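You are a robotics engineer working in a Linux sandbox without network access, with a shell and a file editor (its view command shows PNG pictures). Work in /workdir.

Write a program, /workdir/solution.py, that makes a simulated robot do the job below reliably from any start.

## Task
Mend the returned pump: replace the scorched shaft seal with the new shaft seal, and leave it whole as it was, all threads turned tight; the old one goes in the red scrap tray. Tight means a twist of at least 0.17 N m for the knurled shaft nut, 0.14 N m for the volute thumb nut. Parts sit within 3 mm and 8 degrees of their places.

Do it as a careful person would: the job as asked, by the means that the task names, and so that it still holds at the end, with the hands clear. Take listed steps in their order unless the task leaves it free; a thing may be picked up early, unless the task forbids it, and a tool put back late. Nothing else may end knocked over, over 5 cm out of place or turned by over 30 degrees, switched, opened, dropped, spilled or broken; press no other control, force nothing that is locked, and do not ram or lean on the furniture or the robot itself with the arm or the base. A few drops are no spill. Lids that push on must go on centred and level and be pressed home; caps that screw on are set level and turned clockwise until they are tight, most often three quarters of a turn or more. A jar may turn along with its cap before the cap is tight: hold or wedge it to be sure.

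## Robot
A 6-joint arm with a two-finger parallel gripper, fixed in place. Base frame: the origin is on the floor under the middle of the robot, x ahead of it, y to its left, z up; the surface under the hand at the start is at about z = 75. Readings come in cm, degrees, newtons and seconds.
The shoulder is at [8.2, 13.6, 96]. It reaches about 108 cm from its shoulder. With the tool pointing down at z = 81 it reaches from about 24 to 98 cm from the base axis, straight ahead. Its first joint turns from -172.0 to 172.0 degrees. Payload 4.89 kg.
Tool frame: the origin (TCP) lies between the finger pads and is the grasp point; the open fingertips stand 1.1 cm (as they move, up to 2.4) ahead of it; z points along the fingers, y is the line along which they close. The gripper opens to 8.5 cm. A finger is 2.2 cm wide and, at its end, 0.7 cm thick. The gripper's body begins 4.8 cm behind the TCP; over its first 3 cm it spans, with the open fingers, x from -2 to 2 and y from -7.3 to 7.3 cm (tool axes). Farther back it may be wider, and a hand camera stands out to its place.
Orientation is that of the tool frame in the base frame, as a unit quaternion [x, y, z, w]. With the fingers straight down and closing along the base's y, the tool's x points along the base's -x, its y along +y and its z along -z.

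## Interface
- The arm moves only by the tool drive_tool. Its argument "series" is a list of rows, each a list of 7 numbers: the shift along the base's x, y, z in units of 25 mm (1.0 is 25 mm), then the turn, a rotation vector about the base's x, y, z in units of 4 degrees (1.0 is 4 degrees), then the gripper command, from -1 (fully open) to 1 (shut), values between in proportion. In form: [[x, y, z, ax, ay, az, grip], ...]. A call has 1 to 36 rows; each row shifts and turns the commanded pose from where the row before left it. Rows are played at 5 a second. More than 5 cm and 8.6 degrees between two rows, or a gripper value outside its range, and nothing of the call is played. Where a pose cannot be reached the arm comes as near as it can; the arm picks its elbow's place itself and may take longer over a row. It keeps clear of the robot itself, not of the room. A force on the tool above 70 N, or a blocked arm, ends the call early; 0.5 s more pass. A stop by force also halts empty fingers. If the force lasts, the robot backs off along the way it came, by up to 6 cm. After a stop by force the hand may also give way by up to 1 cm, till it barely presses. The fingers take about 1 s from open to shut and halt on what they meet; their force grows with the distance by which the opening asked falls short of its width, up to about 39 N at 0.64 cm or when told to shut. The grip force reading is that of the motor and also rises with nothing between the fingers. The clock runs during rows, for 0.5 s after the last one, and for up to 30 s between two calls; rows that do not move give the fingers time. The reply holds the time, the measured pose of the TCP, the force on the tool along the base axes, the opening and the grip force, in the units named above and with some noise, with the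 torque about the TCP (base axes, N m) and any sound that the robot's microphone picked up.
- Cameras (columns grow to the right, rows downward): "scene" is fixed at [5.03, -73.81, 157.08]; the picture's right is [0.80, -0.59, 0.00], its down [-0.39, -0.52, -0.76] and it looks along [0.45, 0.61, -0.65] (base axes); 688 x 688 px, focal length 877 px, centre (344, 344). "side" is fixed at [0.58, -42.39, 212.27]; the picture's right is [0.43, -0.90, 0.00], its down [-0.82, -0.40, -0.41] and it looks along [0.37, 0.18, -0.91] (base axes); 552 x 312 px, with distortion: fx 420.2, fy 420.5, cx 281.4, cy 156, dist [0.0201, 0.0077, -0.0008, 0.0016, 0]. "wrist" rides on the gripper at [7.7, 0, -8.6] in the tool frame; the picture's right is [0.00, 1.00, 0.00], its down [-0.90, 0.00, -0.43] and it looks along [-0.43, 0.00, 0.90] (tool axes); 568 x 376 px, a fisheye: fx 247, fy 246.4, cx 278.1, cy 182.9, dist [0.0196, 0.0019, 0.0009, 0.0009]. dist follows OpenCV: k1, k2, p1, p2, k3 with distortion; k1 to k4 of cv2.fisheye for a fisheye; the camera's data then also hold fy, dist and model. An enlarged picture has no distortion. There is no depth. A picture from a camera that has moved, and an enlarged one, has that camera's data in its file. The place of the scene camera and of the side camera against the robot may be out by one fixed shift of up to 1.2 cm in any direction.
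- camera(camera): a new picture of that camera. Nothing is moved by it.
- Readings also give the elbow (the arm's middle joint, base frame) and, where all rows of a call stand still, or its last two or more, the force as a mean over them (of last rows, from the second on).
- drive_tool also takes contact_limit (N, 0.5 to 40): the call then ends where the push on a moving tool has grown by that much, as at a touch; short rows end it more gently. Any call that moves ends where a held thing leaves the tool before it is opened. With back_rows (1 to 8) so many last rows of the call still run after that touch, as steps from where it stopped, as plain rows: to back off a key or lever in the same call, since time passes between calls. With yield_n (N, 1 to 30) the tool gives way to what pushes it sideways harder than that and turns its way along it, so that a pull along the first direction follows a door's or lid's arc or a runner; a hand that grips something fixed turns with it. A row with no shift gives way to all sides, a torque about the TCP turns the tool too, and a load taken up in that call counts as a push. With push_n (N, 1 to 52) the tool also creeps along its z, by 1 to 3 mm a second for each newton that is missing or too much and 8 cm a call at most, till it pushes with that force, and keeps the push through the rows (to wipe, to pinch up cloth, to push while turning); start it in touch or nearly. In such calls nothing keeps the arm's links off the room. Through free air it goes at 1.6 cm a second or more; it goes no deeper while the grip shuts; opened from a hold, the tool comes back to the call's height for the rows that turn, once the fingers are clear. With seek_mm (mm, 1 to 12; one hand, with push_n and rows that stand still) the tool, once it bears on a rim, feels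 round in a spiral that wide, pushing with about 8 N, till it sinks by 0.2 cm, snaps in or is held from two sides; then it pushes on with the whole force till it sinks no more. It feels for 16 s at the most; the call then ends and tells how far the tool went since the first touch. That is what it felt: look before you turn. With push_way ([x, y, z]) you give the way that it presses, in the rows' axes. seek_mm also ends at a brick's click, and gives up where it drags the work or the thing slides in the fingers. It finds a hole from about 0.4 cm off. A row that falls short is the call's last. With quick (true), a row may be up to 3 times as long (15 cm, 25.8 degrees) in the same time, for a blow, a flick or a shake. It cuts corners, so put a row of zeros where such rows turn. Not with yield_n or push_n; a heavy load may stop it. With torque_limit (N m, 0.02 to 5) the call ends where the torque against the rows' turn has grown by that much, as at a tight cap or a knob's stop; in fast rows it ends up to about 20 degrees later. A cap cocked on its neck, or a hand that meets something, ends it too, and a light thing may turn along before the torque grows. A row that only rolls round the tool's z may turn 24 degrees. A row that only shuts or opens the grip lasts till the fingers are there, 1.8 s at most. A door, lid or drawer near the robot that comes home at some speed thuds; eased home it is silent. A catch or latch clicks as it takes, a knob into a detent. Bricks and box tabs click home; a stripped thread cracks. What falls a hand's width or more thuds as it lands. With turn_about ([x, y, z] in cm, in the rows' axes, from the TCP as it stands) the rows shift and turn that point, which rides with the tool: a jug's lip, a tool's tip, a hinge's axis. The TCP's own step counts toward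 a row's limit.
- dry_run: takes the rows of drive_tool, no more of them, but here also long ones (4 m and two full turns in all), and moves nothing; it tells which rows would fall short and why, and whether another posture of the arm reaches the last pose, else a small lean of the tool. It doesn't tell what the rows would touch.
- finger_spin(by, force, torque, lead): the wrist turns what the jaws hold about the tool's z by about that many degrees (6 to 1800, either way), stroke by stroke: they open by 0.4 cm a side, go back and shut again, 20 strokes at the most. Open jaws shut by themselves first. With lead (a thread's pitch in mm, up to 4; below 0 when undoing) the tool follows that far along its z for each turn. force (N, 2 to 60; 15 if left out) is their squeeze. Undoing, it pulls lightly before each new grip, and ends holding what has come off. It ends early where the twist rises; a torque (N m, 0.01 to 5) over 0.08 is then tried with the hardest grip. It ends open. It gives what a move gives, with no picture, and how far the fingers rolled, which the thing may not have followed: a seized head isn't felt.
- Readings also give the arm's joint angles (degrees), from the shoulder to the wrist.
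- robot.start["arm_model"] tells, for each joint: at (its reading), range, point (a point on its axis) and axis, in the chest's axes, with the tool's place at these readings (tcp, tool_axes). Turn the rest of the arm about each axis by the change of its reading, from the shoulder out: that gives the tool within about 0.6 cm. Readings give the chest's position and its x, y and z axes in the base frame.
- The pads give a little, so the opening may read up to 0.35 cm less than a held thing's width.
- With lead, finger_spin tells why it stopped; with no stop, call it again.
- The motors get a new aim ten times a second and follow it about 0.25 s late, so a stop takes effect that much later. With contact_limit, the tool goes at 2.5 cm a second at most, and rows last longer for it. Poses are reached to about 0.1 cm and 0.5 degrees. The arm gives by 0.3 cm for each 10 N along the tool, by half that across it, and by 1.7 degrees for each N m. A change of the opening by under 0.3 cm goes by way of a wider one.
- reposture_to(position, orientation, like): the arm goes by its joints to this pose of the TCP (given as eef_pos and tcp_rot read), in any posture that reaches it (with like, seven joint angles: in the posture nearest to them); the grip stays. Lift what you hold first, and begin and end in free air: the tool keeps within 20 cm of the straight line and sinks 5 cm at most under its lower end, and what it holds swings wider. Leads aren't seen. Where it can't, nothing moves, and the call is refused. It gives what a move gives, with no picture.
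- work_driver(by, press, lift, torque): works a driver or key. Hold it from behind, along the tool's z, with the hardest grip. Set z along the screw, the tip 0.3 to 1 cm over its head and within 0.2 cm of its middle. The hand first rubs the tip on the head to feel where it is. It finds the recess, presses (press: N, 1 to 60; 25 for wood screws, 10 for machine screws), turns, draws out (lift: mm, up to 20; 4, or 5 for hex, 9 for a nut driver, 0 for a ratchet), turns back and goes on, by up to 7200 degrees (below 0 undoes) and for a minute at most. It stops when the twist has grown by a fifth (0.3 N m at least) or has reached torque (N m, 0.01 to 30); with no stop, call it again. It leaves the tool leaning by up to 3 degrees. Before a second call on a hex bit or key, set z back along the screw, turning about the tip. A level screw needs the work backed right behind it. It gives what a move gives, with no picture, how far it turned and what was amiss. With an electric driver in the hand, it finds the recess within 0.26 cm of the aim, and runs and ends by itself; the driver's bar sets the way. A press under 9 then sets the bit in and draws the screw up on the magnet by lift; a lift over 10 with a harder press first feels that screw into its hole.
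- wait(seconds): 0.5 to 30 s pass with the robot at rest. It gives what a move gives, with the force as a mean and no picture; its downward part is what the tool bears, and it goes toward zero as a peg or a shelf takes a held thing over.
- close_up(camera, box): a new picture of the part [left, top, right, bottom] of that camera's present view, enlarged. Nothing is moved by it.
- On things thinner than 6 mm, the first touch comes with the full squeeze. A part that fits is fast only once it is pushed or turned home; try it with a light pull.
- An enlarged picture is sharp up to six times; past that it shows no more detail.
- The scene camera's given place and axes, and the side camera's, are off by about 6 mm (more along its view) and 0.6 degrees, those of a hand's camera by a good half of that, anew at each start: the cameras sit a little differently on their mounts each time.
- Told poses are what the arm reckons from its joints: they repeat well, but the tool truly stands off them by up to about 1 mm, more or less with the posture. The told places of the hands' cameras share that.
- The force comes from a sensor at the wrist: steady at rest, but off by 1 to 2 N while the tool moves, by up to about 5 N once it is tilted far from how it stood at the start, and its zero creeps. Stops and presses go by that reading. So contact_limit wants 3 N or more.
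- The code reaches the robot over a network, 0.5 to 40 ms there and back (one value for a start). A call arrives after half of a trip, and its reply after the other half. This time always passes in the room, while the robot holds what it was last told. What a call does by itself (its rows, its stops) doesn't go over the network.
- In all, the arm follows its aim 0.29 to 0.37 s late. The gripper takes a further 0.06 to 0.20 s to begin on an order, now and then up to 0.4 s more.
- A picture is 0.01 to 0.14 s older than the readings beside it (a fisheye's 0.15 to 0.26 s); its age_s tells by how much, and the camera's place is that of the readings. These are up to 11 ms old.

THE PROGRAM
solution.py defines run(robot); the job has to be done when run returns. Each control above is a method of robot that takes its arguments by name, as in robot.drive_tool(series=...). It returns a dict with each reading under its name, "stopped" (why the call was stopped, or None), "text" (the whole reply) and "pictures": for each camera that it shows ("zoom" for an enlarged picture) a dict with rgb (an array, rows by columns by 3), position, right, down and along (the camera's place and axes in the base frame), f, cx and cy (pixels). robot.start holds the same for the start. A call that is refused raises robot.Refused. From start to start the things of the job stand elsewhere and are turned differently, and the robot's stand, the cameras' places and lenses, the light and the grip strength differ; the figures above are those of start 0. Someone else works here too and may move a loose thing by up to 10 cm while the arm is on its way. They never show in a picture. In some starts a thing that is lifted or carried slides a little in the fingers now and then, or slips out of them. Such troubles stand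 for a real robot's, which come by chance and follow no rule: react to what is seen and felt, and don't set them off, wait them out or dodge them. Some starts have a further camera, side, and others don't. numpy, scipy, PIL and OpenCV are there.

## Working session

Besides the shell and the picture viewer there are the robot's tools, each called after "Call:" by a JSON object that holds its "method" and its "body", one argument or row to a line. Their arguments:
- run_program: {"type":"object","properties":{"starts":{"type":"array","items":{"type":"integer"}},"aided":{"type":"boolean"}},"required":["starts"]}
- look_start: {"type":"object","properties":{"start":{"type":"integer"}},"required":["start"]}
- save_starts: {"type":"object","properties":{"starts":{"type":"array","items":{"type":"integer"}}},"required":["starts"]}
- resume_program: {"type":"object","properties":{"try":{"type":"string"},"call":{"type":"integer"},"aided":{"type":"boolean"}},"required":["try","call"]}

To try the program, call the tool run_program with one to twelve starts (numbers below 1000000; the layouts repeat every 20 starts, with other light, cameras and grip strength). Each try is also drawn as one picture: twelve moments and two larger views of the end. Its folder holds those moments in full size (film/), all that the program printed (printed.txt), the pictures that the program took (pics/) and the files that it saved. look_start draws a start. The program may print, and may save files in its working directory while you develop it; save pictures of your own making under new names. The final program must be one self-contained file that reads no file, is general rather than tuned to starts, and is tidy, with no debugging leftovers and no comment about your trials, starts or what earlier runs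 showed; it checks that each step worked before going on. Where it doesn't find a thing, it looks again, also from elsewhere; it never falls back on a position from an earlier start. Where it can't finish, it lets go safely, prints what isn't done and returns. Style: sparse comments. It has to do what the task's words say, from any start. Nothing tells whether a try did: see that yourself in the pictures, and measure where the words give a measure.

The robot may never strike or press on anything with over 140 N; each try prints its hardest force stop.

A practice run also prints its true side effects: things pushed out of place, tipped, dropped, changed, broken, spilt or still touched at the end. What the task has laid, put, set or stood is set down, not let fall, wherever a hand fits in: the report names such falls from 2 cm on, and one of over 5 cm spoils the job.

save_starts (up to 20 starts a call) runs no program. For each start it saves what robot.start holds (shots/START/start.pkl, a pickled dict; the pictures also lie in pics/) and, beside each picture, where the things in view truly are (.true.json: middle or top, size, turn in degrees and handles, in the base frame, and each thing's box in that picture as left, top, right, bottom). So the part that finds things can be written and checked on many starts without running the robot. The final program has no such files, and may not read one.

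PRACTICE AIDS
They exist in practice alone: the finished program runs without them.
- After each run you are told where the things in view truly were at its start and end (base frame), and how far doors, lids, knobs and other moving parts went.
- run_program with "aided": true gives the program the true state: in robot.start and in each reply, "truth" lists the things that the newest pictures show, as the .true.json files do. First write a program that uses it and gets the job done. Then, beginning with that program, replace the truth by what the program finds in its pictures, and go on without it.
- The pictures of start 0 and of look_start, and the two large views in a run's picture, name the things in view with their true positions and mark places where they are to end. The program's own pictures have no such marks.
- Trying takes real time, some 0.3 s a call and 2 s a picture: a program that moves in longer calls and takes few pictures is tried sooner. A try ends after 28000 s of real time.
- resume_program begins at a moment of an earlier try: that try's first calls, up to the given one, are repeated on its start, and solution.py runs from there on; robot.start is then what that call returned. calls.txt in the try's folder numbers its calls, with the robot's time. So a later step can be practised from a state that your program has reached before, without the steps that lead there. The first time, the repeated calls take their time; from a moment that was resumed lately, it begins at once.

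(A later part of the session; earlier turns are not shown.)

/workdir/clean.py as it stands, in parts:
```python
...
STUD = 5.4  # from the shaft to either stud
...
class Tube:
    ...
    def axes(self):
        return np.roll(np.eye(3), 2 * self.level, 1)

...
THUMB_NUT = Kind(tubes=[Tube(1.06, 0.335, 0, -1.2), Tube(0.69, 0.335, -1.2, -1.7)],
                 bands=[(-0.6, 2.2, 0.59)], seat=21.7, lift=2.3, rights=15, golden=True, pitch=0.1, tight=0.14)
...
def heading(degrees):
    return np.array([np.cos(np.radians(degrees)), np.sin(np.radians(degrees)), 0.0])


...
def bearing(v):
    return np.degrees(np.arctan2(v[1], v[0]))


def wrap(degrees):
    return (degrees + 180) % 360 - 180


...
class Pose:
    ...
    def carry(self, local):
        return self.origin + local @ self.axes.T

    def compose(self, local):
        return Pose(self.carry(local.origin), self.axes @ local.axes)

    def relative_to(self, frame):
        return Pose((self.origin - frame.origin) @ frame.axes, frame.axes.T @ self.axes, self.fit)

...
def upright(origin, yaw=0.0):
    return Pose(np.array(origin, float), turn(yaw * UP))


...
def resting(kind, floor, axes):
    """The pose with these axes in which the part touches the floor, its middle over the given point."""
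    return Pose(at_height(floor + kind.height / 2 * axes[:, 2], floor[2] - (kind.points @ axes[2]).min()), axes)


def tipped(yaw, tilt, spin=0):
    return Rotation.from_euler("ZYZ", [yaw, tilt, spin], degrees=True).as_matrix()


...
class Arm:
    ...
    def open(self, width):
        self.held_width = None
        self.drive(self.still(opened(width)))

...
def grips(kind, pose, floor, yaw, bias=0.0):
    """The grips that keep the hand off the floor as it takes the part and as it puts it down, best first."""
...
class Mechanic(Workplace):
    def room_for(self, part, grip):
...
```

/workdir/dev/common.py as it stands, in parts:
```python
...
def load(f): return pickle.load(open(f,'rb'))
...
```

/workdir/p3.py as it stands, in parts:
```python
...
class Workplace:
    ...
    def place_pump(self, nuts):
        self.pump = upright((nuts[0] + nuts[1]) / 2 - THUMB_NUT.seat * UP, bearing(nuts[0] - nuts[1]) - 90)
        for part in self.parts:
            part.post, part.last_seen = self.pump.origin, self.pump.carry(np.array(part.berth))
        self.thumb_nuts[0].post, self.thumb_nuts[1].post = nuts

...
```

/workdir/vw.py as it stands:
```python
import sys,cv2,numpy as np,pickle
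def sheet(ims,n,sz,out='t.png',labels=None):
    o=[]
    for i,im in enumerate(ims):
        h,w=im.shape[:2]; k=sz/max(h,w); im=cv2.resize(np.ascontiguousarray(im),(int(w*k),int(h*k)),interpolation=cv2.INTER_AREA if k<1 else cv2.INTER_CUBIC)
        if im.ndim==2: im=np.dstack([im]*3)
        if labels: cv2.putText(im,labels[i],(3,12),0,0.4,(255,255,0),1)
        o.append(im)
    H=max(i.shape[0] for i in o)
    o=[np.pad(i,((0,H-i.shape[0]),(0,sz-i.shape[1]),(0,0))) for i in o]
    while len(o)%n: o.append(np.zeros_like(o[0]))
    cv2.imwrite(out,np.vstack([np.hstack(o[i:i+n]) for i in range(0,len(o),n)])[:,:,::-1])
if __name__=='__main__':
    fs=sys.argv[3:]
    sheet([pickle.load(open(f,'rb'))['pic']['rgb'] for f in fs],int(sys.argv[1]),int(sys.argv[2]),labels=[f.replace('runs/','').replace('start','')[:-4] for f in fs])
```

Call:
{"method": "run_program", "body": {
  "starts": [400,402,404,407,410,411,415,417,421,425,426,433]
}}

```text
start 400: the program ran to its end; ended at 1177 s after 710 calls; force stops 0; side effects: none; picture: runs/027_start400/film.png
truly, at the start (base frame, cm): new shaft seal middle [47.2, -5.1, 75.9], turned -42.0 degrees; pump volute middle [45.9, -23.0, 94.1], turned -90.0 degrees; volute thumb nut middle [47.0, -17.6, 95.8], turned -90.0 degrees; volute thumb nut middle [47.0, -28.4, 95.8], turned -90.0 degrees; red scrap tray top [55.0, -44.0, 75.4], turned -90.0 degrees
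truly, at the end (base frame, cm): new shaft seal middle [47.0, -23.0, 91.9], turned -43.0 degrees; pump volute middle [45.9, -23.0, 94.1], turned -90.0 degrees; volute thumb nut middle [47.0, -17.6, 95.8], turned -101.0 degrees; volute thumb nut middle [47.0, -28.4, 95.8], turned -81.0 degrees; scorched shaft seal middle [54.7, -43.9, 76.3], turned -90.0 degrees; red scrap tray top [55.0, -44.0, 75.4], turned -90.0 degrees; red scrap tray middle [55.0, -44.0, 76.7], turned -90.0 degrees; leaflet middle [71.4, -6.4, 88.3], turned -95.0 degrees
Done: the pump has its new seal and all three nuts are tight.

start 402: the program ran to its end; ended at 1302 s after 816 calls; force stops 0; side effects: none; picture: runs/027_start402/film.png
truly, at the start (base frame, cm): new shaft seal middle [43.8, -53.0, 75.9], turned -94.0 degrees; pump volute middle [26.8, -59.3, 94.1], turned -135.0 degrees; volute thumb nut middle [31.4, -56.3, 95.8], turned -135.0 degrees; volute thumb nut middle [23.7, -63.9, 95.8], turned -135.0 degrees; red scrap tray top [18.4, -80.6, 75.4], turned -135.0 degrees
truly, at the end (base frame, cm): new shaft seal middle [27.6, -60.1, 91.9], turned -95.0 degrees; pump volute middle [26.8, -59.3, 94.1], turned -135.0 degrees; volute thumb nut middle [31.4, -56.3, 95.8], turned -158.0 degrees; volute thumb nut middle [23.7, -63.9, 95.8], turned -137.0 degrees; scorched shaft seal middle [18.4, -80.4, 76.3], turned -135.0 degrees; red scrap tray top [18.4, -80.6, 75.4], turned -135.0 degrees; red scrap tray middle [18.4, -80.6, 76.7], turned -135.0 degrees
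Done: the pump has its new seal and all three nuts are tight.

start 404: the program ran to its end; ended at 1194 s after 689 calls; force stops 0; side effects: none; picture: runs/027_start404/film.png
truly, at the start (base frame, cm): new shaft seal middle [31.1, -44.4, 75.9], turned 1.0 degrees; pump volute middle [19.7, -59.3, 94.1], turned -135.0 degrees; knurled shaft nut middle [20.5, -60.1, 95.4], turned -135.0 degrees; volute thumb nut middle [24.3, -56.3, 95.8], turned -135.0 degrees; volute thumb nut middle [16.7, -63.9, 95.8], turned -135.0 degrees; red scrap tray top [11.3, -80.6, 75.4], turned -135.0 degrees
truly, at the end (base frame, cm): new shaft seal middle [20.5, -60.1, 91.9], turned -1.0 degrees; pump volute middle [19.7, -59.3, 94.1], turned -135.0 degrees; knurled shaft nut middle [20.5, -60.1, 95.4], turned -142.0 degrees; volute thumb nut middle [24.3, -56.3, 95.8], turned -141.0 degrees; volute thumb nut middle [16.7, -63.9, 95.8], turned -115.0 degrees; scorched shaft seal middle [11.1, -80.4, 76.3], turned -135.0 degrees; red scrap tray top [11.3, -80.6, 75.4], turned -135.0 degrees; red scrap tray middle [11.3, -80.6, 76.7], turned -135.0 degrees; leaflet middle [51.2, -58.1, 88.3], turned -125.0 degrees
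Done: the pump has its new seal and all three nuts are tight.

start 407: the program ran to its end; ended at 1191 s after 721 calls; force stops 0; side effects: none; picture: runs/027_start407/film.png
truly, at the start (base frame, cm): new shaft seal middle [38.5, -51.1, 75.9], turned -54.0 degrees; pump volute middle [23.2, -62.8, 94.1], turned -135.0 degrees; volute thumb nut middle [27.9, -59.8, 95.8], turned -135.0 degrees; volute thumb nut middle [20.2, -67.5, 95.8], turned -135.0 degrees; red scrap tray top [14.8, -84.1, 75.4], turned -135.0 degrees
truly, at the end (base frame, cm): new shaft seal middle [24.1, -63.6, 91.9], turned -55.0 degrees; pump volute middle [23.3, -62.8, 94.1], turned -135.0 degrees; volute thumb nut middle [27.9, -59.8, 95.8], turned -151.0 degrees; volute thumb nut middle [20.2, -67.5, 95.8], turned -133.0 degrees; scorched shaft seal middle [14.7, -84.1, 76.3], turned -135.0 degrees; red scrap tray top [14.8, -84.1, 75.4], turned -135.0 degrees; red scrap tray middle [14.8, -84.1, 76.7], turned -135.0 degrees; leaflet middle [49.5, -71.8, 88.3], turned -136.0 degrees
Done: the pump has its new seal and all three nuts are tight.

start 410: the program ran to its end; ended at 1279 s after 760 calls; force stops 0; side effects: none; picture: runs/027_start410/film.png
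truly, at the start (base frame, cm): new shaft seal middle [35.9, -46.6, 75.9], turned 160.0 degrees; pump volute middle [23.2, -55.8, 94.1], turned -135.0 degrees; knurled shaft nut middle [24.0, -56.6, 95.4], turned -135.0 degrees; volute thumb nut middle [27.9, -52.8, 95.8], turned -135.0 degrees; volute thumb nut middle [20.2, -60.4, 95.8], turned -135.0 degrees; red scrap tray top [14.8, -77.1, 75.4], turned -135.0 degrees
truly, at the end (base frame, cm): new shaft seal middle [24.0, -56.6, 91.9], turned 157.0 degrees; pump volute middle [23.3, -55.8, 94.1], turned -135.0 degrees; knurled shaft nut middle [24.0, -56.6, 95.4], turned -138.0 degrees; volute thumb nut middle [27.9, -52.8, 95.8], turned -150.0 degrees; volute thumb nut middle [20.2, -60.4, 95.8], turned -133.0 degrees; scorched shaft seal middle [14.8, -77.1, 76.3], turned -135.0 degrees; red scrap tray top [14.8, -77.1, 75.4], turned -135.0 degrees; red scrap tray middle [14.8, -77.1, 76.7], turned -135.0 degrees; leaflet middle [50.2, -60.2, 88.3], turned -119.0 degrees
Done: the pump has its new seal and all three nuts are tight.

start 411: the program ran to its end; ended at 1185 s after 693 calls; force stops 0; side effects: none; picture: runs/027_start411/film.png
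truly, at the start (base frame, cm): new shaft seal middle [37.5, -48.8, 75.9], turned -178.0 degrees; pump volute middle [23.2, -55.8, 94.1], turned -135.0 degrees; volute thumb nut middle [27.8, -52.8, 95.8], turned -135.0 degrees; volute thumb nut middle [20.2, -60.4, 95.8], turned -135.0 degrees; red scrap tray top [14.8, -77.1, 75.4], turned -135.0 degrees
truly, at the end (base frame, cm): new shaft seal middle [24.0, -56.6, 91.9], turned -179.0 degrees; pump volute middle [23.3, -55.8, 94.1], turned -135.0 degrees; volute thumb nut middle [27.8, -52.8, 95.8], turned -148.0 degrees; volute thumb nut middle [20.2, -60.4, 95.8], turned -128.0 degrees; scorched shaft seal middle [14.7, -77.0, 76.3], turned -135.0 degrees; red scrap tray top [14.8, -77.1, 75.4], turned -135.0 degrees; red scrap tray middle [14.8, -77.1, 76.7], turned -135.0 degrees
Done: the pump has its new seal and all three nuts are tight.

start 415: the program ran to its end; ended at 1162 s after 684 calls; force stops 0; side effects: none; picture: runs/027_start415/film.png
truly, at the start (base frame, cm): new shaft seal middle [31.9, -51.1, 75.9], turned -73.0 degrees; pump volute middle [16.2, -55.8, 94.1], turned -135.0 degrees; knurled shaft nut middle [17.0, -56.6, 95.4], turned -135.0 degrees; volute thumb nut middle [20.8, -52.8, 95.8], turned -135.0 degrees; volute thumb nut middle [13.2, -60.4, 95.8], turned -135.0 degrees; red scrap tray top [7.8, -77.1, 75.4], turned -135.0 degrees
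truly, at the end (base frame, cm): new shaft seal middle [17.0, -56.6, 91.9], turned -76.0 degrees; pump volute middle [16.2, -55.7, 94.1], turned -136.0 degrees; volute thumb nut middle [20.8, -52.8, 95.8], turned -141.0 degrees; volute thumb nut middle [13.2, -60.4, 95.8], turned -124.0 degrees; scorched shaft seal middle [7.7, -77.0, 76.3], turned -135.0 degrees; red scrap tray top [7.8, -77.1, 75.4], turned -135.0 degrees; red scrap tray middle [7.8, -77.1, 76.7], turned -135.0 degrees
Done: the pump has its new seal and all three nuts are tight.

start 417: the program ran to its end; ended at 548 s after 252 calls; force stops 0; side effects: none; picture: runs/027_start417/film.png
truly, at the start (base frame, cm): new shaft seal middle [34.8, -53.4, 75.9], turned -144.0 degrees; pump volute middle [19.7, -52.2, 94.1], turned -135.0 degrees; volute thumb nut middle [24.3, -49.2, 95.8], turned -135.0 degrees; volute thumb nut middle [16.7, -56.9, 95.8], turned -135.0 degrees; red scrap tray top [11.3, -73.5, 75.4], turned -135.0 degrees
truly, at the end (base frame, cm): new shaft seal middle [34.8, -53.4, 75.9], turned -144.0 degrees; pump volute middle [19.7, -52.2, 94.1], turned -135.0 degrees; volute thumb nut middle [47.2, -20.5, 75.8], turned -75.0 degrees; volute thumb nut middle [21.6, -63.5, 76.1], turned -37.0 degrees; red scrap tray top [11.3, -73.5, 75.4], turned -135.0 degrees; leaflet middle [46.1, -64.4, 88.3], turned -142.0 degrees; red scrap tray middle [11.3, -73.5, 76.7], turned -135.0 degrees
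Stopped: the right thumb nut could not be picked up. Not done: take off the right thumb nut; take off the volute; take off the shaft nut; take off the impeller; put the scorched seal in the scrap tray; fit the new seal; fit the impeller; fit the shaft nut; tighten the shaft nut; fit the volute; fit the left thumb nut; fit the right thumb nut; tighten the thumb nuts.

start 421: the program ran to its end; ended at 1214 s after 707 calls; force stops 0; side effects: none; picture: runs/027_start421/film.png
truly, at the start (base frame, cm): new shaft seal middle [36.9, -57.4, 75.9], turned -169.0 degrees; pump volute middle [23.2, -62.8, 94.1], turned -135.0 degrees; volute thumb nut middle [27.8, -59.8, 95.8], turned -135.0 degrees; volute thumb nut middle [20.2, -67.5, 95.8], turned -135.0 degrees; red scrap tray top [14.8, -84.1, 75.4], turned -135.0 degrees
truly, at the end (base frame, cm): new shaft seal middle [24.0, -63.6, 91.9], turned -171.0 degrees; pump volute middle [23.2, -62.8, 94.1], turned -136.0 degrees; volute thumb nut middle [27.8, -59.8, 95.8], turned -153.0 degrees; volute thumb nut middle [20.2, -67.5, 95.8], turned -129.0 degrees; scorched shaft seal middle [14.7, -84.1, 76.3], turned -135.0 degrees; red scrap tray top [14.8, -84.1, 75.4], turned -135.0 degrees; red scrap tray middle [14.8, -84.1, 76.7], turned -135.0 degrees
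Done: the pump has its new seal and all three nuts are tight.

start 425: the program ran to its end; ended at 1153 s after 697 calls; force stops 0; side effects: none; picture: runs/027_start425/film.png
truly, at the start (base frame, cm): new shaft seal middle [27.4, -42.9, 75.9], turned 175.0 degrees; pump volute middle [19.7, -52.2, 94.1], turned -135.0 degrees; knurled shaft nut middle [20.5, -53.0, 95.4], turned -135.0 degrees; volute thumb nut middle [24.3, -49.2, 95.8], turned -135.0 degrees; volute thumb nut middle [16.7, -56.9, 95.8], turned -135.0 degrees; red scrap tray top [11.3, -73.5, 75.4], turned -135.0 degrees
truly, at the end (base frame, cm): new shaft seal middle [20.5, -53.0, 91.9], turned -171.0 degrees; pump volute middle [19.7, -52.2, 94.1], turned -135.0 degrees; knurled shaft nut middle [20.5, -53.0, 95.4], turned -131.0 degrees; volute thumb nut middle [24.3, -49.2, 95.8], turned -145.0 degrees; volute thumb nut middle [16.7, -56.9, 95.8], turned -128.0 degrees; scorched shaft seal middle [11.3, -73.4, 76.3], turned -135.0 degrees; red scrap tray top [11.3, -73.5, 75.4], turned -135.0 degrees; red scrap tray middle [11.3, -73.5, 76.7], turned -135.0 degrees; leaflet middle [52.2, -55.0, 88.3], turned -139.0 degrees
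Done: the pump has its new seal and all three nuts are tight.

start 426: the program ran to its end; ended at 1188 s after 685 calls; force stops 0; side effects: none; picture: runs/027_start426/film.png
truly, at the start (base frame, cm): new shaft seal middle [33.6, -40.0, 75.9], turned -139.0 degrees; pump volute middle [19.7, -52.2, 94.1], turned -135.0 degrees; volute thumb nut middle [24.3, -49.2, 95.8], turned -135.0 degrees; volute thumb nut middle [16.7, -56.9, 95.8], turned -135.0 degrees; red scrap tray top [11.3, -73.5, 75.4], turned -135.0 degrees
truly, at the end (base frame, cm): new shaft seal middle [20.5, -53.0, 91.9], turned -140.0 degrees; pump volute middle [19.7, -52.2, 94.1], turned -135.0 degrees; volute thumb nut middle [24.3, -49.2, 95.8], turned -144.0 degrees; volute thumb nut middle [16.7, -56.9, 95.8], turned -124.0 degrees; scorched shaft seal middle [11.2, -73.4, 76.3], turned -135.0 degrees; red scrap tray top [11.3, -73.5, 75.4], turned -135.0 degrees; red scrap tray middle [11.3, -73.5, 76.7], turned -135.0 degrees; leaflet middle [46.3, -51.9, 88.3], turned -130.0 degrees
Done: the pump has its new seal and all three nuts are tight.

start 433: the program ran to its end; ended at 1335 s after 851 calls; force stops 0; side effects: none; picture: runs/027_start433/film.png
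truly, at the start (base frame, cm): new shaft seal middle [30.2, -41.1, 75.9], turned 100.0 degrees; pump volute middle [33.8, -52.2, 94.1], turned -135.0 degrees; knurled shaft nut middle [34.6, -53.0, 95.4], turned -135.0 degrees; volute thumb nut middle [38.5, -49.2, 95.8], turned -135.0 degrees; volute thumb nut middle [30.8, -56.9, 95.8], turned -135.0 degrees; red scrap tray top [25.4, -73.5, 75.4], turned -135.0 degrees
truly, at the end (base frame, cm): new shaft seal middle [34.7, -53.1, 91.9], turned 98.0 degrees; pump volute middle [33.8, -52.2, 94.1], turned -135.0 degrees; knurled shaft nut middle [34.6, -53.0, 95.4], turned -151.0 degrees; volute thumb nut middle [38.5, -49.2, 95.8], turned -126.0 degrees; volute thumb nut middle [30.8, -56.9, 95.8], turned -91.0 degrees; scorched shaft seal middle [25.3, -73.5, 76.3], turned -135.0 degrees; red scrap tray top [25.4, -73.5, 75.4], turned -135.0 degrees; red scrap tray middle [25.4, -73.5, 76.7], turned -135.0 degrees
Done: the pump has its new seal and all three nuts are tight.
```

```bash
cd /workdir && md5sum solution.py && ls runs/027_start417 runs/027_start417/film && ls runs/027_start417/pics | wc -l && cat runs/027_start417/printed.txt && cut -c1-200 runs/027_start417/calls.txt | sed -n 75,130p
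```

```text
c3728e52b953ecdff83338e75f98eef6  solution.py
runs/027_start417:
calls.txt
film
film.png
pics
printed.txt
solution.py

runs/027_start417/film:
00_0s.png
01_23s.png
02_47s.png
03_72s.png
04_94s.png
05_121s.png
06_164s.png
07_211s.png
08_269s.png
09_344s.png
10_440s.png
11_548s.png
104
Stopped: the right thumb nut could not be picked up. Not done: take off the right thumb nut; take off the volute; take off the shaft nut; take off the impeller; put the scorched seal in the scrap tray; fit the new seal; fit the impeller; fit the shaft nut; tighten the shaft nut; fit the volute; fit the left thumb nut; fit the right thumb nut; tighten the thumb nuts.
75 131.8 s drive_tool
76 133.1 s drive_tool
77 134.2 s drive_tool
78 134.2 s close_up
79 135.8 s drive_tool
80 140.6 s drive_tool
81 142.1 s drive_tool
82 143.7 s drive_tool
83 146.2 s wait
84 147.1 s drive_tool
85 151.0 s drive_tool
86 151.0 s close_up
87 153.8 s drive_tool
88 153.8 s close_up
89 158.5 s drive_tool
90 158.6 s camera
91 158.8 s close_up
92 160.3 s drive_tool
93 164.3 s drive_tool
94 164.4 s close_up
95 165.9 s drive_tool
96 167.6 s drive_tool
97 168.9 s drive_tool
98 170.5 s drive_tool
99 170.5 s close_up
100 175.5 s drive_tool
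101 175.6 s close_up
102 178.0 s drive_tool
103 179.3 s drive_tool
104 180.4 s drive_tool
105 181.9 s drive_tool
106 181.9 s close_up
107 183.5 s drive_tool
108 188.7 s drive_tool
109 188.8 s close_up
110 189.8 s drive_tool
111 191.7 s drive_tool
112 193.6 s drive_tool
113 194.5 s drive_tool
114 195.8 s drive_tool
115 196.7 s drive_tool
116 199.2 s drive_tool
117 200.8 s drive_tool
118 204.3 s drive_tool
119 206.1 s drive_tool
120 209.6 s drive_tool
121 210.5 s drive_tool
122 211.8 s drive_tool
123 215.3 s drive_tool
124 216.9 s drive_tool
125 220.4 s drive_tool
126 221.3 s drive_tool
127 222.8 s drive_tool
128 226.4 s drive_tool
129 227.5 s drive_tool
130 231.0 s drive_tool
```

View /workdir/runs/027_start417/film.png

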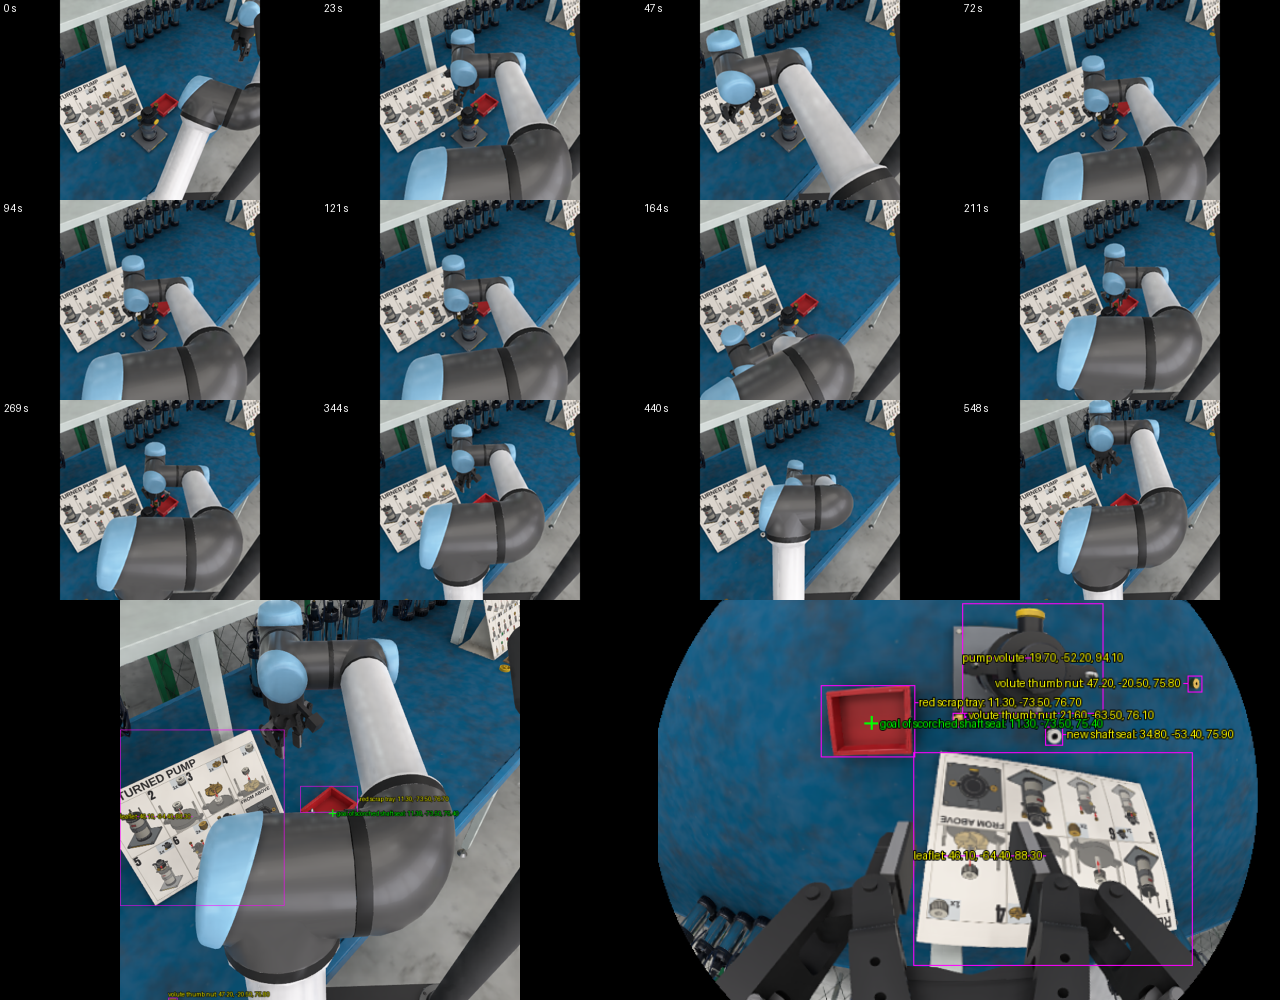

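```bash
cd /workdir && ls runs/027_start417/pics | grep png | tail -32 | tr '\n' ' '; cat mont.py; echo; cut -c1-200 runs/027_start417/calls.txt | sed -n 130,252p | awk '{printf "%s %s %s | ", $1,$2,$4} END {print ""}'; cat dev/tail.py
```

```text
045_zoom.png 099_zoom.png 109_zoom.png 112_zoom.png 114_wrist.png 115_zoom.png 119_zoom.png 124_zoom.png 127_zoom.png 132_zoom.png 136_zoom.png 184_zoom.png 193_zoom.png 195_zoom.png 197_wrist.png 198_zoom.png 206_zoom.png 212_zoom.png 216_zoom.png 222_zoom.png 226_zoom.png 234_zoom.png 237_zoom.png 247_zoom.png 251_zoom.png 258_zoom.png 262_zoom.png 271_zoom.png 278_zoom.png 284_zoom.png 288_zoom.png 294_zoom.png import pickle,numpy as np,cv2,sys
ims=[]
for i in range(20):
    s=pickle.load(open(f'shots/{i}/start.pkl','rb'))
    im=s['pictures']['scene']['rgb']
    print(i,im.shape,s['eef_pos'],s['tcp_rot'],s['pictures']['scene']['position'],s['pictures']['scene']['f'],list(s['pictures']), s['pictures']['wrist']['rgb'].shape, s['pictures']['wrist']['f'],s['pictures']['wrist'].get('model'),s['chest position'] if 'chest position' in s else '')
    im=cv2.resize(im,(480,480)); cv2.putText(im,str(i),(5,25),0,1,(255,255,0),2); ims.append(im)
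for k in range(2):
    rows=[np.hstack(ims[k*12+j*4:k*12+j*4+4]) for j in range(3 if k==0 else 2)]
    cv2.imwrite(f'm{k}.png',np.vstack(rows)[:,:,::-1])

130 231.0 drive_tool | 131 231.9 drive_tool | 132 233.2 drive_tool | 133 236.8 drive_tool | 134 237.9 drive_tool | 135 241.4 drive_tool | 136 242.4 drive_tool | 137 243.8 drive_tool | 138 247.3 drive_tool | 139 248.6 drive_tool | 140 252.1 drive_tool | 141 253.0 drive_tool | 142 254.5 drive_tool | 143 258.1 drive_tool | 144 259.3 drive_tool | 145 260.4 drive_tool | 146 264.0 drive_tool | 147 265.3 drive_tool | 148 268.8 drive_tool | 149 270.1 drive_tool | 150 271.2 drive_tool | 151 271.3 close_up | 152 272.8 drive_tool | 153 274.9 drive_tool | 154 276.5 drive_tool | 155 278.0 drive_tool | 156 280.5 wait | 157 281.4 drive_tool | 158 286.1 drive_tool | 159 286.1 close_up | 160 288.9 drive_tool | 161 288.9 close_up | 162 292.2 drive_tool | 163 292.3 camera | 164 292.6 close_up | 165 302.4 drive_tool | 166 306.2 drive_tool | 167 314.1 drive_tool | 168 320.9 drive_tool | 169 321.8 drive_tool | 170 321.8 close_up | 171 323.4 drive_tool | 172 325.1 drive_tool | 173 326.4 drive_tool | 174 327.7 drive_tool | 175 333.0 drive_tool | 176 333.0 close_up | 177 344.5 drive_tool | 178 349.7 drive_tool | 179 349.7 close_up | 180 351.4 drive_tool | 181 353.4 drive_tool | 182 354.6 drive_tool | 183 355.9 drive_tool | 184 361.2 drive_tool | 185 361.3 close_up | 186 372.6 drive_tool | 187 378.1 drive_tool | 188 378.1 close_up | 189 381.4 drive_tool | 190 383.2 drive_tool | 191 384.5 drive_tool | 192 385.8 drive_tool | 193 387.1 drive_tool | 194 392.6 drive_tool | 195 392.6 close_up | 196 404.1 drive_tool | 197 409.2 drive_tool | 198 409.2 close_up | 199 410.8 drive_tool | 200 412.8 drive_tool | 201 413.7 drive_tool | 202 414.6 drive_tool |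 203 415.8 drive_tool | 204 417.0 drive_tool | 205 418.3 drive_tool | 206 423.4 drive_tool | 207 423.4 close_up | 208 435.1 drive_tool | 209 440.2 drive_tool | 210 440.2 close_up | 211 441.8 drive_tool | 212 443.6 drive_tool | 213 444.8 drive_tool | 214 446.0 drive_tool | 215 447.3 drive_tool | 216 452.4 drive_tool | 217 452.4 close_up | 218 463.0 drive_tool | 219 468.5 drive_tool | 220 468.5 close_up | 221 470.9 drive_tool | 222 472.7 drive_tool | 223 473.6 drive_tool | 224 474.5 drive_tool | 225 475.6 drive_tool | 226 477.0 drive_tool | 227 478.3 drive_tool | 228 483.8 drive_tool | 229 483.8 close_up | 230 492.7 drive_tool | 231 496.2 drive_tool | 232 504.1 drive_tool | 233 505.9 drive_tool | 234 506.8 drive_tool | 235 506.8 close_up | 236 508.4 drive_tool | 237 510.2 drive_tool | 238 511.5 drive_tool | 239 512.8 drive_tool | 240 517.9 drive_tool | 241 517.9 close_up | 242 527.6 drive_tool | 243 533.1 drive_tool | 244 533.1 close_up | 245 534.7 drive_tool | 246 536.6 drive_tool | 247 538.0 drive_tool | 248 539.3 drive_tool | 249 545.0 drive_tool | 250 545.0 close_up | 251 546.9 drive_tool | 252 548.2 drive_tool | 


# ---- dev harness ----
import pickle, traceback, os
_log = open('log.txt', 'w')
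def L(*a):
    print(*a, file=_log, flush=True)
np.set_printoptions(precision=2, suppress=True, linewidth=200)
def _f(x):
    if isinstance(x, Pose): return f'P({x.origin} z={x.axes[:,2]} yaw={bearing(x.axes[:,0]):.1f} fit={x.fit:.2f})'
    if isinstance(x, Part): return x.name
    if isinstance(x, Kind): return f'K{x.width}'
    if isinstance(x, (list, tuple)): return '[' + ' '.join(_f(y) for y in x[:4]) + ']'
    if isinstance(x, np.ndarray) and x.shape == (3, 3): return f'R({bearing(x[:,0]):.0f},{np.degrees(np.arcsin(x[2,0])):.0f})'
    if isinstance(x, View): return 'view'
    if isinstance(x, Grip): return f'G(gain{x.gain} w{x.width} ang{180-lean(x.tool.axes):.0f} o{x.tool.origin} rel{_f(x.release)})'
    return str(x)[:60]
_depth = [0]
def _trace(cls, name, after=None):
    fn = getattr(cls, name)
    def w(self, *a, **k):
        _depth[0] += 1
        try:
            r = fn(self, *a, **k)
        except Exception as e:
            L('  ' * _depth[0] + f'{name} {_f(a)} RAISED {type(e).__name__} {e}'); raise
        finally:
            _depth[0] -= 1
        arm = getattr(self, 'arm', self)
        L('  ' * _depth[0] + f'[{arm.reply["time_s"]:.0f} c{Spy.calls} p{Spy.pics}] {name} {_f(a)} -> {_f(r)} {after(self) if after else ""}')
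        return r
    setattr(cls, name, w)
for n in 'find_pump on_post examine locate choose_grip close_on pick fetch free_spot set_down unscrew take_off run_down try_to_tighten try_to_remove try_to_scrap try_to_fit stayed'.split():
    _trace(Mechanic, n)
_trace(Mechanic, 'look_in_hand', lambda s: _f(s.in_hand) + Spy.truth_in_hand(s))
_trace(Mechanic, 'tighten', lambda s: 'Tz ' + ' '.join(f'{t*100:.0f}' for t in Spy.take()))
_trace(Mechanic, 'insert', lambda s: f'rise {s.held_rise():.2f}')
_trace(Mechanic, 'measure_pump', lambda s: f'{s.arm.correction} {_f(s.pump)}')
_trace(Mechanic, 'survey', lambda s: f'{_f(s.tray)} {_f(s.leaflet)}')
class Spy:
    calls = 0; pics = 0; truth = []; hook = None
    def __init__(s, r):
        s.r = r; s.start = r.start; s.Refused = r.Refused
    @staticmethod
    def truth_in_hand(m):
        c = [t for t in Spy.truth if 'centre' in t and 'tray' not in t['name']]
        if not c: return ''
        t = min(c, key=lambda t: np.linalg.norm(t['centre'] - m.held.middle(m.held_pose())))
        return f' TRUE d={(t["centre"] - m.held.middle(m.held_pose())) @ m.arm.axes} tilt={t["tilt"]}'
    twists = []
    @staticmethod
    def take():
        t, Spy.twists = Spy.twists, []
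        return t
    def __getattr__(s, n):
        fn = getattr(s.r, n)
        def w(**k):
            if Spy.hook: Spy.hook(s, n, k)
            r = fn(**k); Spy.calls += 1
            if n in ('camera', 'close_up'):
                Spy.pics += 1; Spy.truth = r.get('truth', [])
            extra = [l[:110] for l in r['text'].split('\n') if not l.startswith(('time_s', 'eef_pos', 'tcp_rot', 'wrist_force', 'torque:', 'grip_', 'joint', 'elbow', 'chest', 'mean f', 'stops so'))]
            if n == 'drive_tool':
                if len(k['series']) == 3 and k['series'][0][5] and not k['series'][1][5]: Spy.twists.append(r['torque'][2])
                o = {a: b for a, b in k.items() if a != 'series'}
                print(f"c{Spy.calls} t={r['time_s']} n={len(k['series'])} {o} p={r['eef_pos']} q7={r['joint angles'][6]} F={r['wrist_force']} Tz={r['torque'][2]} w={r['grip_width']} {extra}", file=_moves, flush=True)
                if any('heard' in e or 'left the' in e or 'short' in e or 'block' in e for e in extra): L('   !!', Spy.calls, r['time_s'], r['eef_pos'], extra)
            return r
        return w
_moves = open('moves.txt', 'w')
_run = run
def run(robot):
    try:
        m=Arm(robot).mount; L('LEVER', (m.origin @ m.axes).round(3).tolist()); _run(Spy(robot))
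        for t in Spy.truth:
            if 'volute' in t['name'] or 'nut' in t['name']: L('END', t['name'], t['tilt'], t['foot_top_z'])
    except Exception:
        L(traceback.format_exc()); print(traceback.format_exc()[-600:])
```

```bash
cd /workdir && cat tile.py; python3 - <<'E'
import cv2,numpy as np
d='runs/027_start417/pics/'
names='184_zoom 193_zoom 195_zoom 197_wrist 198_zoom 206_zoom 212_zoom 216_zoom 222_zoom 226_zoom 234_zoom 237_zoom 247_zoom 251_zoom 258_zoom 262_zoom 271_zoom 278_zoom 284_zoom 288_zoom'.split()
ims=[]
for n in names:
    im=cv2.resize(cv2.imread(d+n+'.png'),(300,300)); cv2.putText(im,n,(4,18),0,0.6,(0,255,255),2); ims.append(im)
cv2.imwrite('t.png',np.vstack([np.hstack(ims[i:i+5]) for i in range(0,20,5)]))
E
```

```text
import sys,cv2,numpy as np
out=sys.argv[1]; n=int(sys.argv[2]); sz=int(sys.argv[3]); fs=sys.argv[4:]
ims=[]
for f in fs:
    im=cv2.imread(f); h,w=im.shape[:2]; k=sz/max(h,w); im=cv2.resize(im,(int(w*k),int(h*k)),interpolation=cv2.INTER_AREA if k<1 else cv2.INTER_CUBIC)
    cv2.putText(im,f.split('/')[-1][:-4],(3,14),0,0.45,(0,255,255),1); ims.append(im)
H=max(i.shape[0] for i in ims)
ims=[np.pad(i,((0,H-i.shape[0]),(0,sz-i.shape[1]),(0,0))) for i in ims]
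while len(ims)%n: ims.append(np.zeros_like(ims[0]))
cv2.imwrite(out,np.vstack([np.hstack(ims[i:i+n]) for i in range(0,len(ims),n)]))
```

View /workdir/t.png

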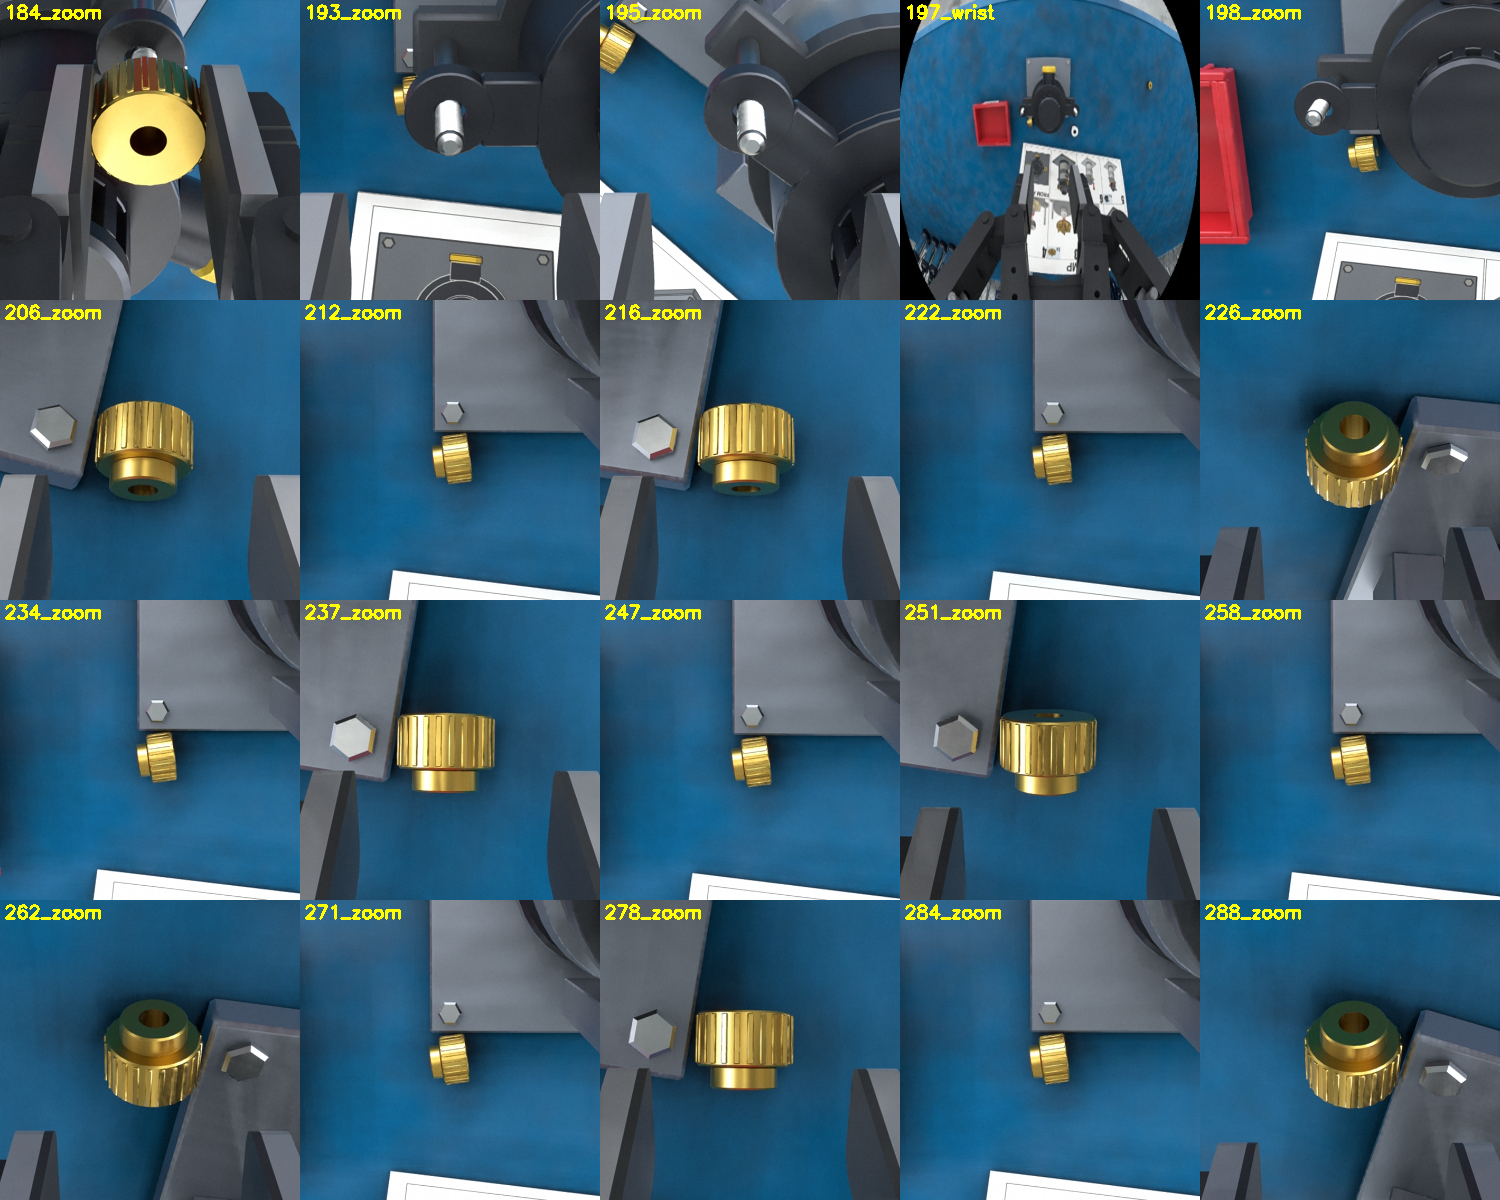

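```bash
cd /workdir && cat dev/lib.py; cat dev/ed.py; ls dev; cat dev/stress.py; for s in 400 402 404 407 410 411 415 417 421 425 426 433; do echo -n "$s: "; grep -c wait runs/027_start$s/calls.txt; done
```

```text
import sys,glob,json,re,cv2,numpy as np
sys.path.insert(0,'/workdir')
from clean import *
from vw import sheet
np.set_printoptions(precision=2, suppress=True, linewidth=200)
def corr(run):
    l=[l for l in open(f'/workdir/runs/{run}/log.txt') if 'measure_pump' in l][-1]
    return np.array([float(x) for x in re.search(r'True \[(.*?)\]',l)[1].split()])
_c={}
def tcp_at(run,p):
    if run not in _c:
        mv={}
        for l in open(f'/workdir/runs/{run}/moves.txt'):
            m=re.match(r'c(\d+) .*? p=(\[.*?\])',l); mv[int(m[1])]=np.array(eval(m[2]))
        calls=[int(l.split()[0]) for l in open(f'/workdir/runs/{run}/calls.txt') if 'camera' in l or 'close_up' in l]
        _c[run]=(mv,calls)
    mv,calls=_c[run]
    return mv[max(c for c in mv if c<calls[p-1])]
def view(run,p):
    fs=sorted((f for f in glob.glob(f'/workdir/runs/{run}/pics/*.png') if '/000_' not in f),key=lambda f:int(f.split('/')[-1].split('_')[0]))
    d=json.load(open(fs[p-1][:-3]+'json')); d={k:(np.array(v) if isinstance(v,list) else v) for k,v in d.items()}
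    d['rgb']=cv2.imread(fs[p-1])[:,:,::-1]
    d0=json.load(open(f'/workdir/runs/{run}/pics/000_wrist.json'))
    s=open(f'/workdir/runs/{run}/log.txt').readline()
    told=np.array([d[k] for k in('right','down','along')]).T
    if s.startswith('LEVER'): lever=np.array(eval(s[6:]))
    else:
        import pickle; st=pickle.load(open(f'/workdir/shots/{int(run.split("start")[1])%20}/start.pkl','rb'))
        lever=np.array([0,-3.225,-11.084])
        if run.endswith('start3') and not run.startswith('013'): lever=(np.array(d0['position'])-st['eef_pos'])@np.array([d0[k] for k in('right','down','along')]).T
    d['position']=tcp_at(run,p)+told@lever
    return View(d,corr(run))
def overlay(plan,tubes,poses,scale=1):
    im=cv2.resize(plan.rgb,None,fx=scale,fy=scale).copy()
    for pose,col in zip(poses,[(255,0,0),(0,255,0),(255,0,255)]):
        px,_=drawn(plan,pose,*outline(tubes,pose,plan.view.eye))
        for u,v in px*scale: cv2.circle(im,(int(round(u)),int(round(v))),1,col,-1)
    return im
import pickle,types
def parse_pose(s):
    m=re.search(r'P\(\[(.*?)\] z=\[(.*?)\] yaw=(\S+)',s); o,z=(np.array([float(x) for x in g.split()]) for g in m.groups()[:2]); z=unit(z)
    h=heading(float(m[3])); x=unit(h-UP*(h@z)/z[2]) if abs(z[2])>0.05 else unit(np.cross(np.cross(UP,z),z))
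    return Pose(o,np.column_stack([x,np.cross(z,x),z]))
def mechanic(run,upto=None):
    st=pickle.load(open(f'/workdir/shots/{int(run.split("start")[1])%20}/start.pkl','rb'))
    m=Mechanic(types.SimpleNamespace(start=st))
    for l in open(f'/workdir/runs/{run}/log.txt'):
        c=re.search(r' c(\d+) p',l)
        if upto and c and int(c[1])>upto: break
        if '] measure_pump' in l and 'True' in l: m.pump=parse_pose(l)
        if '] survey' in l:
            ps=re.findall(r'P\(.*?\)',l); m.tray=parse_pose(ps[0]); m.leaflet=parse_pose(ps[1]) if len(ps)>1 else None
        for p in m.parts:
            if f'] examine [{p.name}' in l and '-> P' in l: p.pose=parse_pose(l.split('->')[1])
            if f'] close_on [{p.name}' in l and 'True' in l: p.pose=None
    return m
def sub(f,a,b,n=1):
    s=open(f).read(); assert s.count(a)>=1,(f,a); assert n==0 or s.count(a)==n,(f,a,s.count(a)); open(f,'w').write(s.replace(a,b))
def cut(f,a,b,new):
    s=open(f).read(); i=s.index(a); j=s.index(b,i) if b else len(s); open(f,'w').write(s[:i]+new+s[j:])
common.py
corr.pkl
e1.py
e10.py
e2.py
e3.py
e4.py
e5.py
e6.py
e7.py
e8.py
e9.py
ed.py
ex.pkl
fits.py
lib.py
meas.py
op.pkl
prep.py
probe_hand.py
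slides.py
slips.py
stress.py
t.png
t1.py
t10.py
t11.py
t12.py
t13.py
t14.py
t15.py
t16.py
t17.py
t18.py
t19.py
t2.py
t20.py
t21.py
t22.py
t23.py
t3.py
t4.py
t5.py
t6.py
t7.py
t8.py
t9.py
tail.py
tv.py
tv2.py
vol.pkl


_M = []
_init = Mechanic.__init__
def _init2(self, robot):
    _M.append(self); _init(self, robot)
Mechanic.__init__ = _init2
_drops = Counter()
class Butter:
    def __init__(s, r):
        s.r = r; s.start = r.start; s.Refused = r.Refused
        s.rng = np.random.default_rng(int(r.start['pictures']['wrist']['rgb'].sum()))
    def __getattr__(s, n): return getattr(s.r, n)
    def drive_tool(s, series, **k):
        m = _M[-1]
        rows = np.array(series)
        moving = np.nonzero(np.abs(rows[:, :3]).max(1) > 0.2)[0]
        if m.held and m.arm.held_width and not k and len(moving) >= 5:
            key = (m.held.name, m.new_seal.fitted)
            p = 0.45 if m.held.kind.pitch else 0.7
            if _drops[key] < 1 and s.rng.random() < p:
                _drops[key] += 1
                i = int(s.rng.choice(moving[:-1]))
                rows = rows[:i + 2].copy(); rows[i:, 6] = opened(m.arm.held_width + 0.8)
                r = s.r.drive_tool(series=rows.tolist())
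                L('   !! FORCED', m.held.name, Spy.calls, r['time_s'], r['eef_pos'], ((np.array(r['eef_pos']) - m.pump.origin) @ m.pump.axes).round(0))
                return s.r.drive_tool(series=[[0] * 6 + [1.0]] * 3)
        return s.r.drive_tool(series=series, **k)
def run(robot):
    try:
        m=Arm(robot).mount; L('LEVER', (m.origin @ m.axes).round(3).tolist()); _run(Butter(Spy(robot)))
    except Exception:
        L(traceback.format_exc()); print(traceback.format_exc()[-600:])
400: 0
402: 2
404: 0
407: 1
410: 0
411: 0
415: 0
417: 2
421: 0
425: 0
426: 0
433: 2
```

```bash
cd /workdir && cat > dev/t24.py <<'E'
from lib import *
import time
st=pickle.load(open('/workdir/shots/17/start.pkl','rb'))
m=Mechanic(types.SimpleNamespace(start=st))
m.pump=upright([20.5,-53.05,75],-45)
m.place_pump([m.pump.carry(np.array([0,s*STUD,21.7])) for s in (1,-1)])
m.tray=upright([11.3,-73.5,75],-135)
# leaflet foot from its middle
lb=heading(-142+90); m.leaflet=upright(np.array([46.1,-64.4,75])-6.8*lb,-142+90)
print('leaflet',m.leaflet.relative_to(m.pump).origin)
n=m.thumb_nuts[1]; n.fitted=False; m.thumb_nuts[0].fitted=False
mid=np.array([21.6,-63.5,75]); print((mid-m.pump.origin)@m.pump.axes)
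n.pose=resting(THUMB_NUT,mid,tipped(45+10,90))
out=[]
for bias in (0,0.6,-0.6):
    for g in grips(n.kind,n.pose,75,m.yaw,bias):
        p=n.pose.compose(g.tool)
        out.append((m.room_for(n,g),bias,g.gain,g.width,wrap(bearing(p.axes[:,0])-m.yaw),np.degrees(np.arcsin(p.axes[2,0])),np.degrees(np.arcsin(p.axes[2,1]))))
out.sort(key=lambda o:-o[0])
for o in out[:15]: print(np.array(o))
print()
for o in out:
    if o[3]==1.7: print(np.array(o))
E
cd dev && python3 t24.py
```

```text
leaflet [19.38 10.9   0.  ]
[ 8.17 -6.61  0.  ]
[ -0.3    0.     0.     2.2  -61.36  50.02  15.  ]
[ -0.3    0.6    0.     2.2  -61.36  50.02  15.  ]
[ -0.3   -0.6    0.     2.2  -61.36  50.02  15.  ]
[ -0.32   0.     0.     2.2  -80.    45.    -0.  ]
[ -0.36  -0.6    0.     2.2  -80.    45.    -0.  ]
[ -0.37  -0.6    0.     2.2  -80.    37.5   -0.  ]
[ -0.39   0.6    0.     2.2  100.   -30.    -0.  ]
[ -0.39  -0.6    0.     2.2  -80.    30.    -0.  ]
[ -0.39   0.6    0.     2.2  100.   -15.    -0.  ]
[ -0.39  -0.6    0.     2.2  -80.    15.    -0.  ]
[ -0.39   0.6    0.     2.2  -80.    15.    -0.  ]
[ -0.39  -0.6    0.     2.2  100.   -15.    -0.  ]
[ -0.39   0.6    0.     2.2  100.    -7.5   -0.  ]
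[ -0.39  -0.6    0.     2.2  -80.     7.5   -0.  ]
[ -0.4   0.    0.    2.2 -80.   37.5  -0. ]

[-0.79  0.6   0.    1.7  10.   -0.    0.  ]
[  -0.79   -0.6     0.      1.7  -170.      0.     -0.  ]
[  -0.92    0.      0.      1.7  -170.      0.     -0.  ]
[-0.92  0.    0.    1.7  10.   -0.    0.  ]
[  -1.16    0.6     0.      1.7  -170.      0.     -0.  ]
[-1.16 -0.6   0.    1.7  10.   -0.    0.  ]
[  -5.13    0.6     0.      1.7  -170.     30.     -0.  ]
[ -5.13  -0.6    0.     1.7   10.   -30.     0.  ]
[  -5.13    0.6     0.      1.7  -170.     15.     -0.  ]
[ -5.13  -0.6    0.     1.7   10.   -15.     0.  ]
[  -5.37    0.      0.      1.7  -170.     15.     -0.  ]
[ -5.37   0.     0.     1.7   10.   -15.     0.  ]
[ -5.56   0.6    0.     1.7   10.   -15.     0.  ]
[  -5.56   -0.6     0.      1.7  -170.     15.     -0.  ]
[  -5.61    0.      0.      1.7  -170.     30.     -0.  ]
[ -5.61   0.     0.     1.7   10.   -30.     0.  ]
[ -5.84   0.6    0.     1.7   10.   -30.     0.  ]
[  -5.84   -0.6     0.      1.7  -170.     30.     -0.  ]
[  -inf    0.     0.     1.7 -170.   -15.    -0. ]
[-inf  0.   0.   1.7 10.  15.   0. ]
[  -inf    0.     0.     1.7 -170.   -30.    -0. ]
[-inf  0.   0.   1.7 10.  30.   0. ]
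[  -inf    0.     0.     1.7 -170.    45.    -0. ]
[-inf  0.   0.   1.7 10.  45.   0. ]
[  -inf    0.6    0.     1.7 -170.   -15.    -0. ]
[-inf  0.6  0.   1.7 10.  15.   0. ]
[  -inf    0.6    0.     1.7 -170.   -30.    -0. ]
[-inf  0.6  0.   1.7 10.  30.   0. ]
[  -inf    0.6    0.     1.7 -170.    45.    -0. ]
[-inf  0.6  0.   1.7 10.  45.   0. ]
[  -inf   -0.6    0.     1.7 -170.   -15.    -0. ]
[-inf -0.6  0.   1.7 10.  15.   0. ]
[  -inf   -0.6    0.     1.7 -170.   -30.    -0. ]
[-inf -0.6  0.   1.7 10.  30.   0. ]
[  -inf   -0.6    0.     1.7 -170.    45.    -0. ]
[-inf -0.6  0.   1.7 10.  45.   0. ]
```

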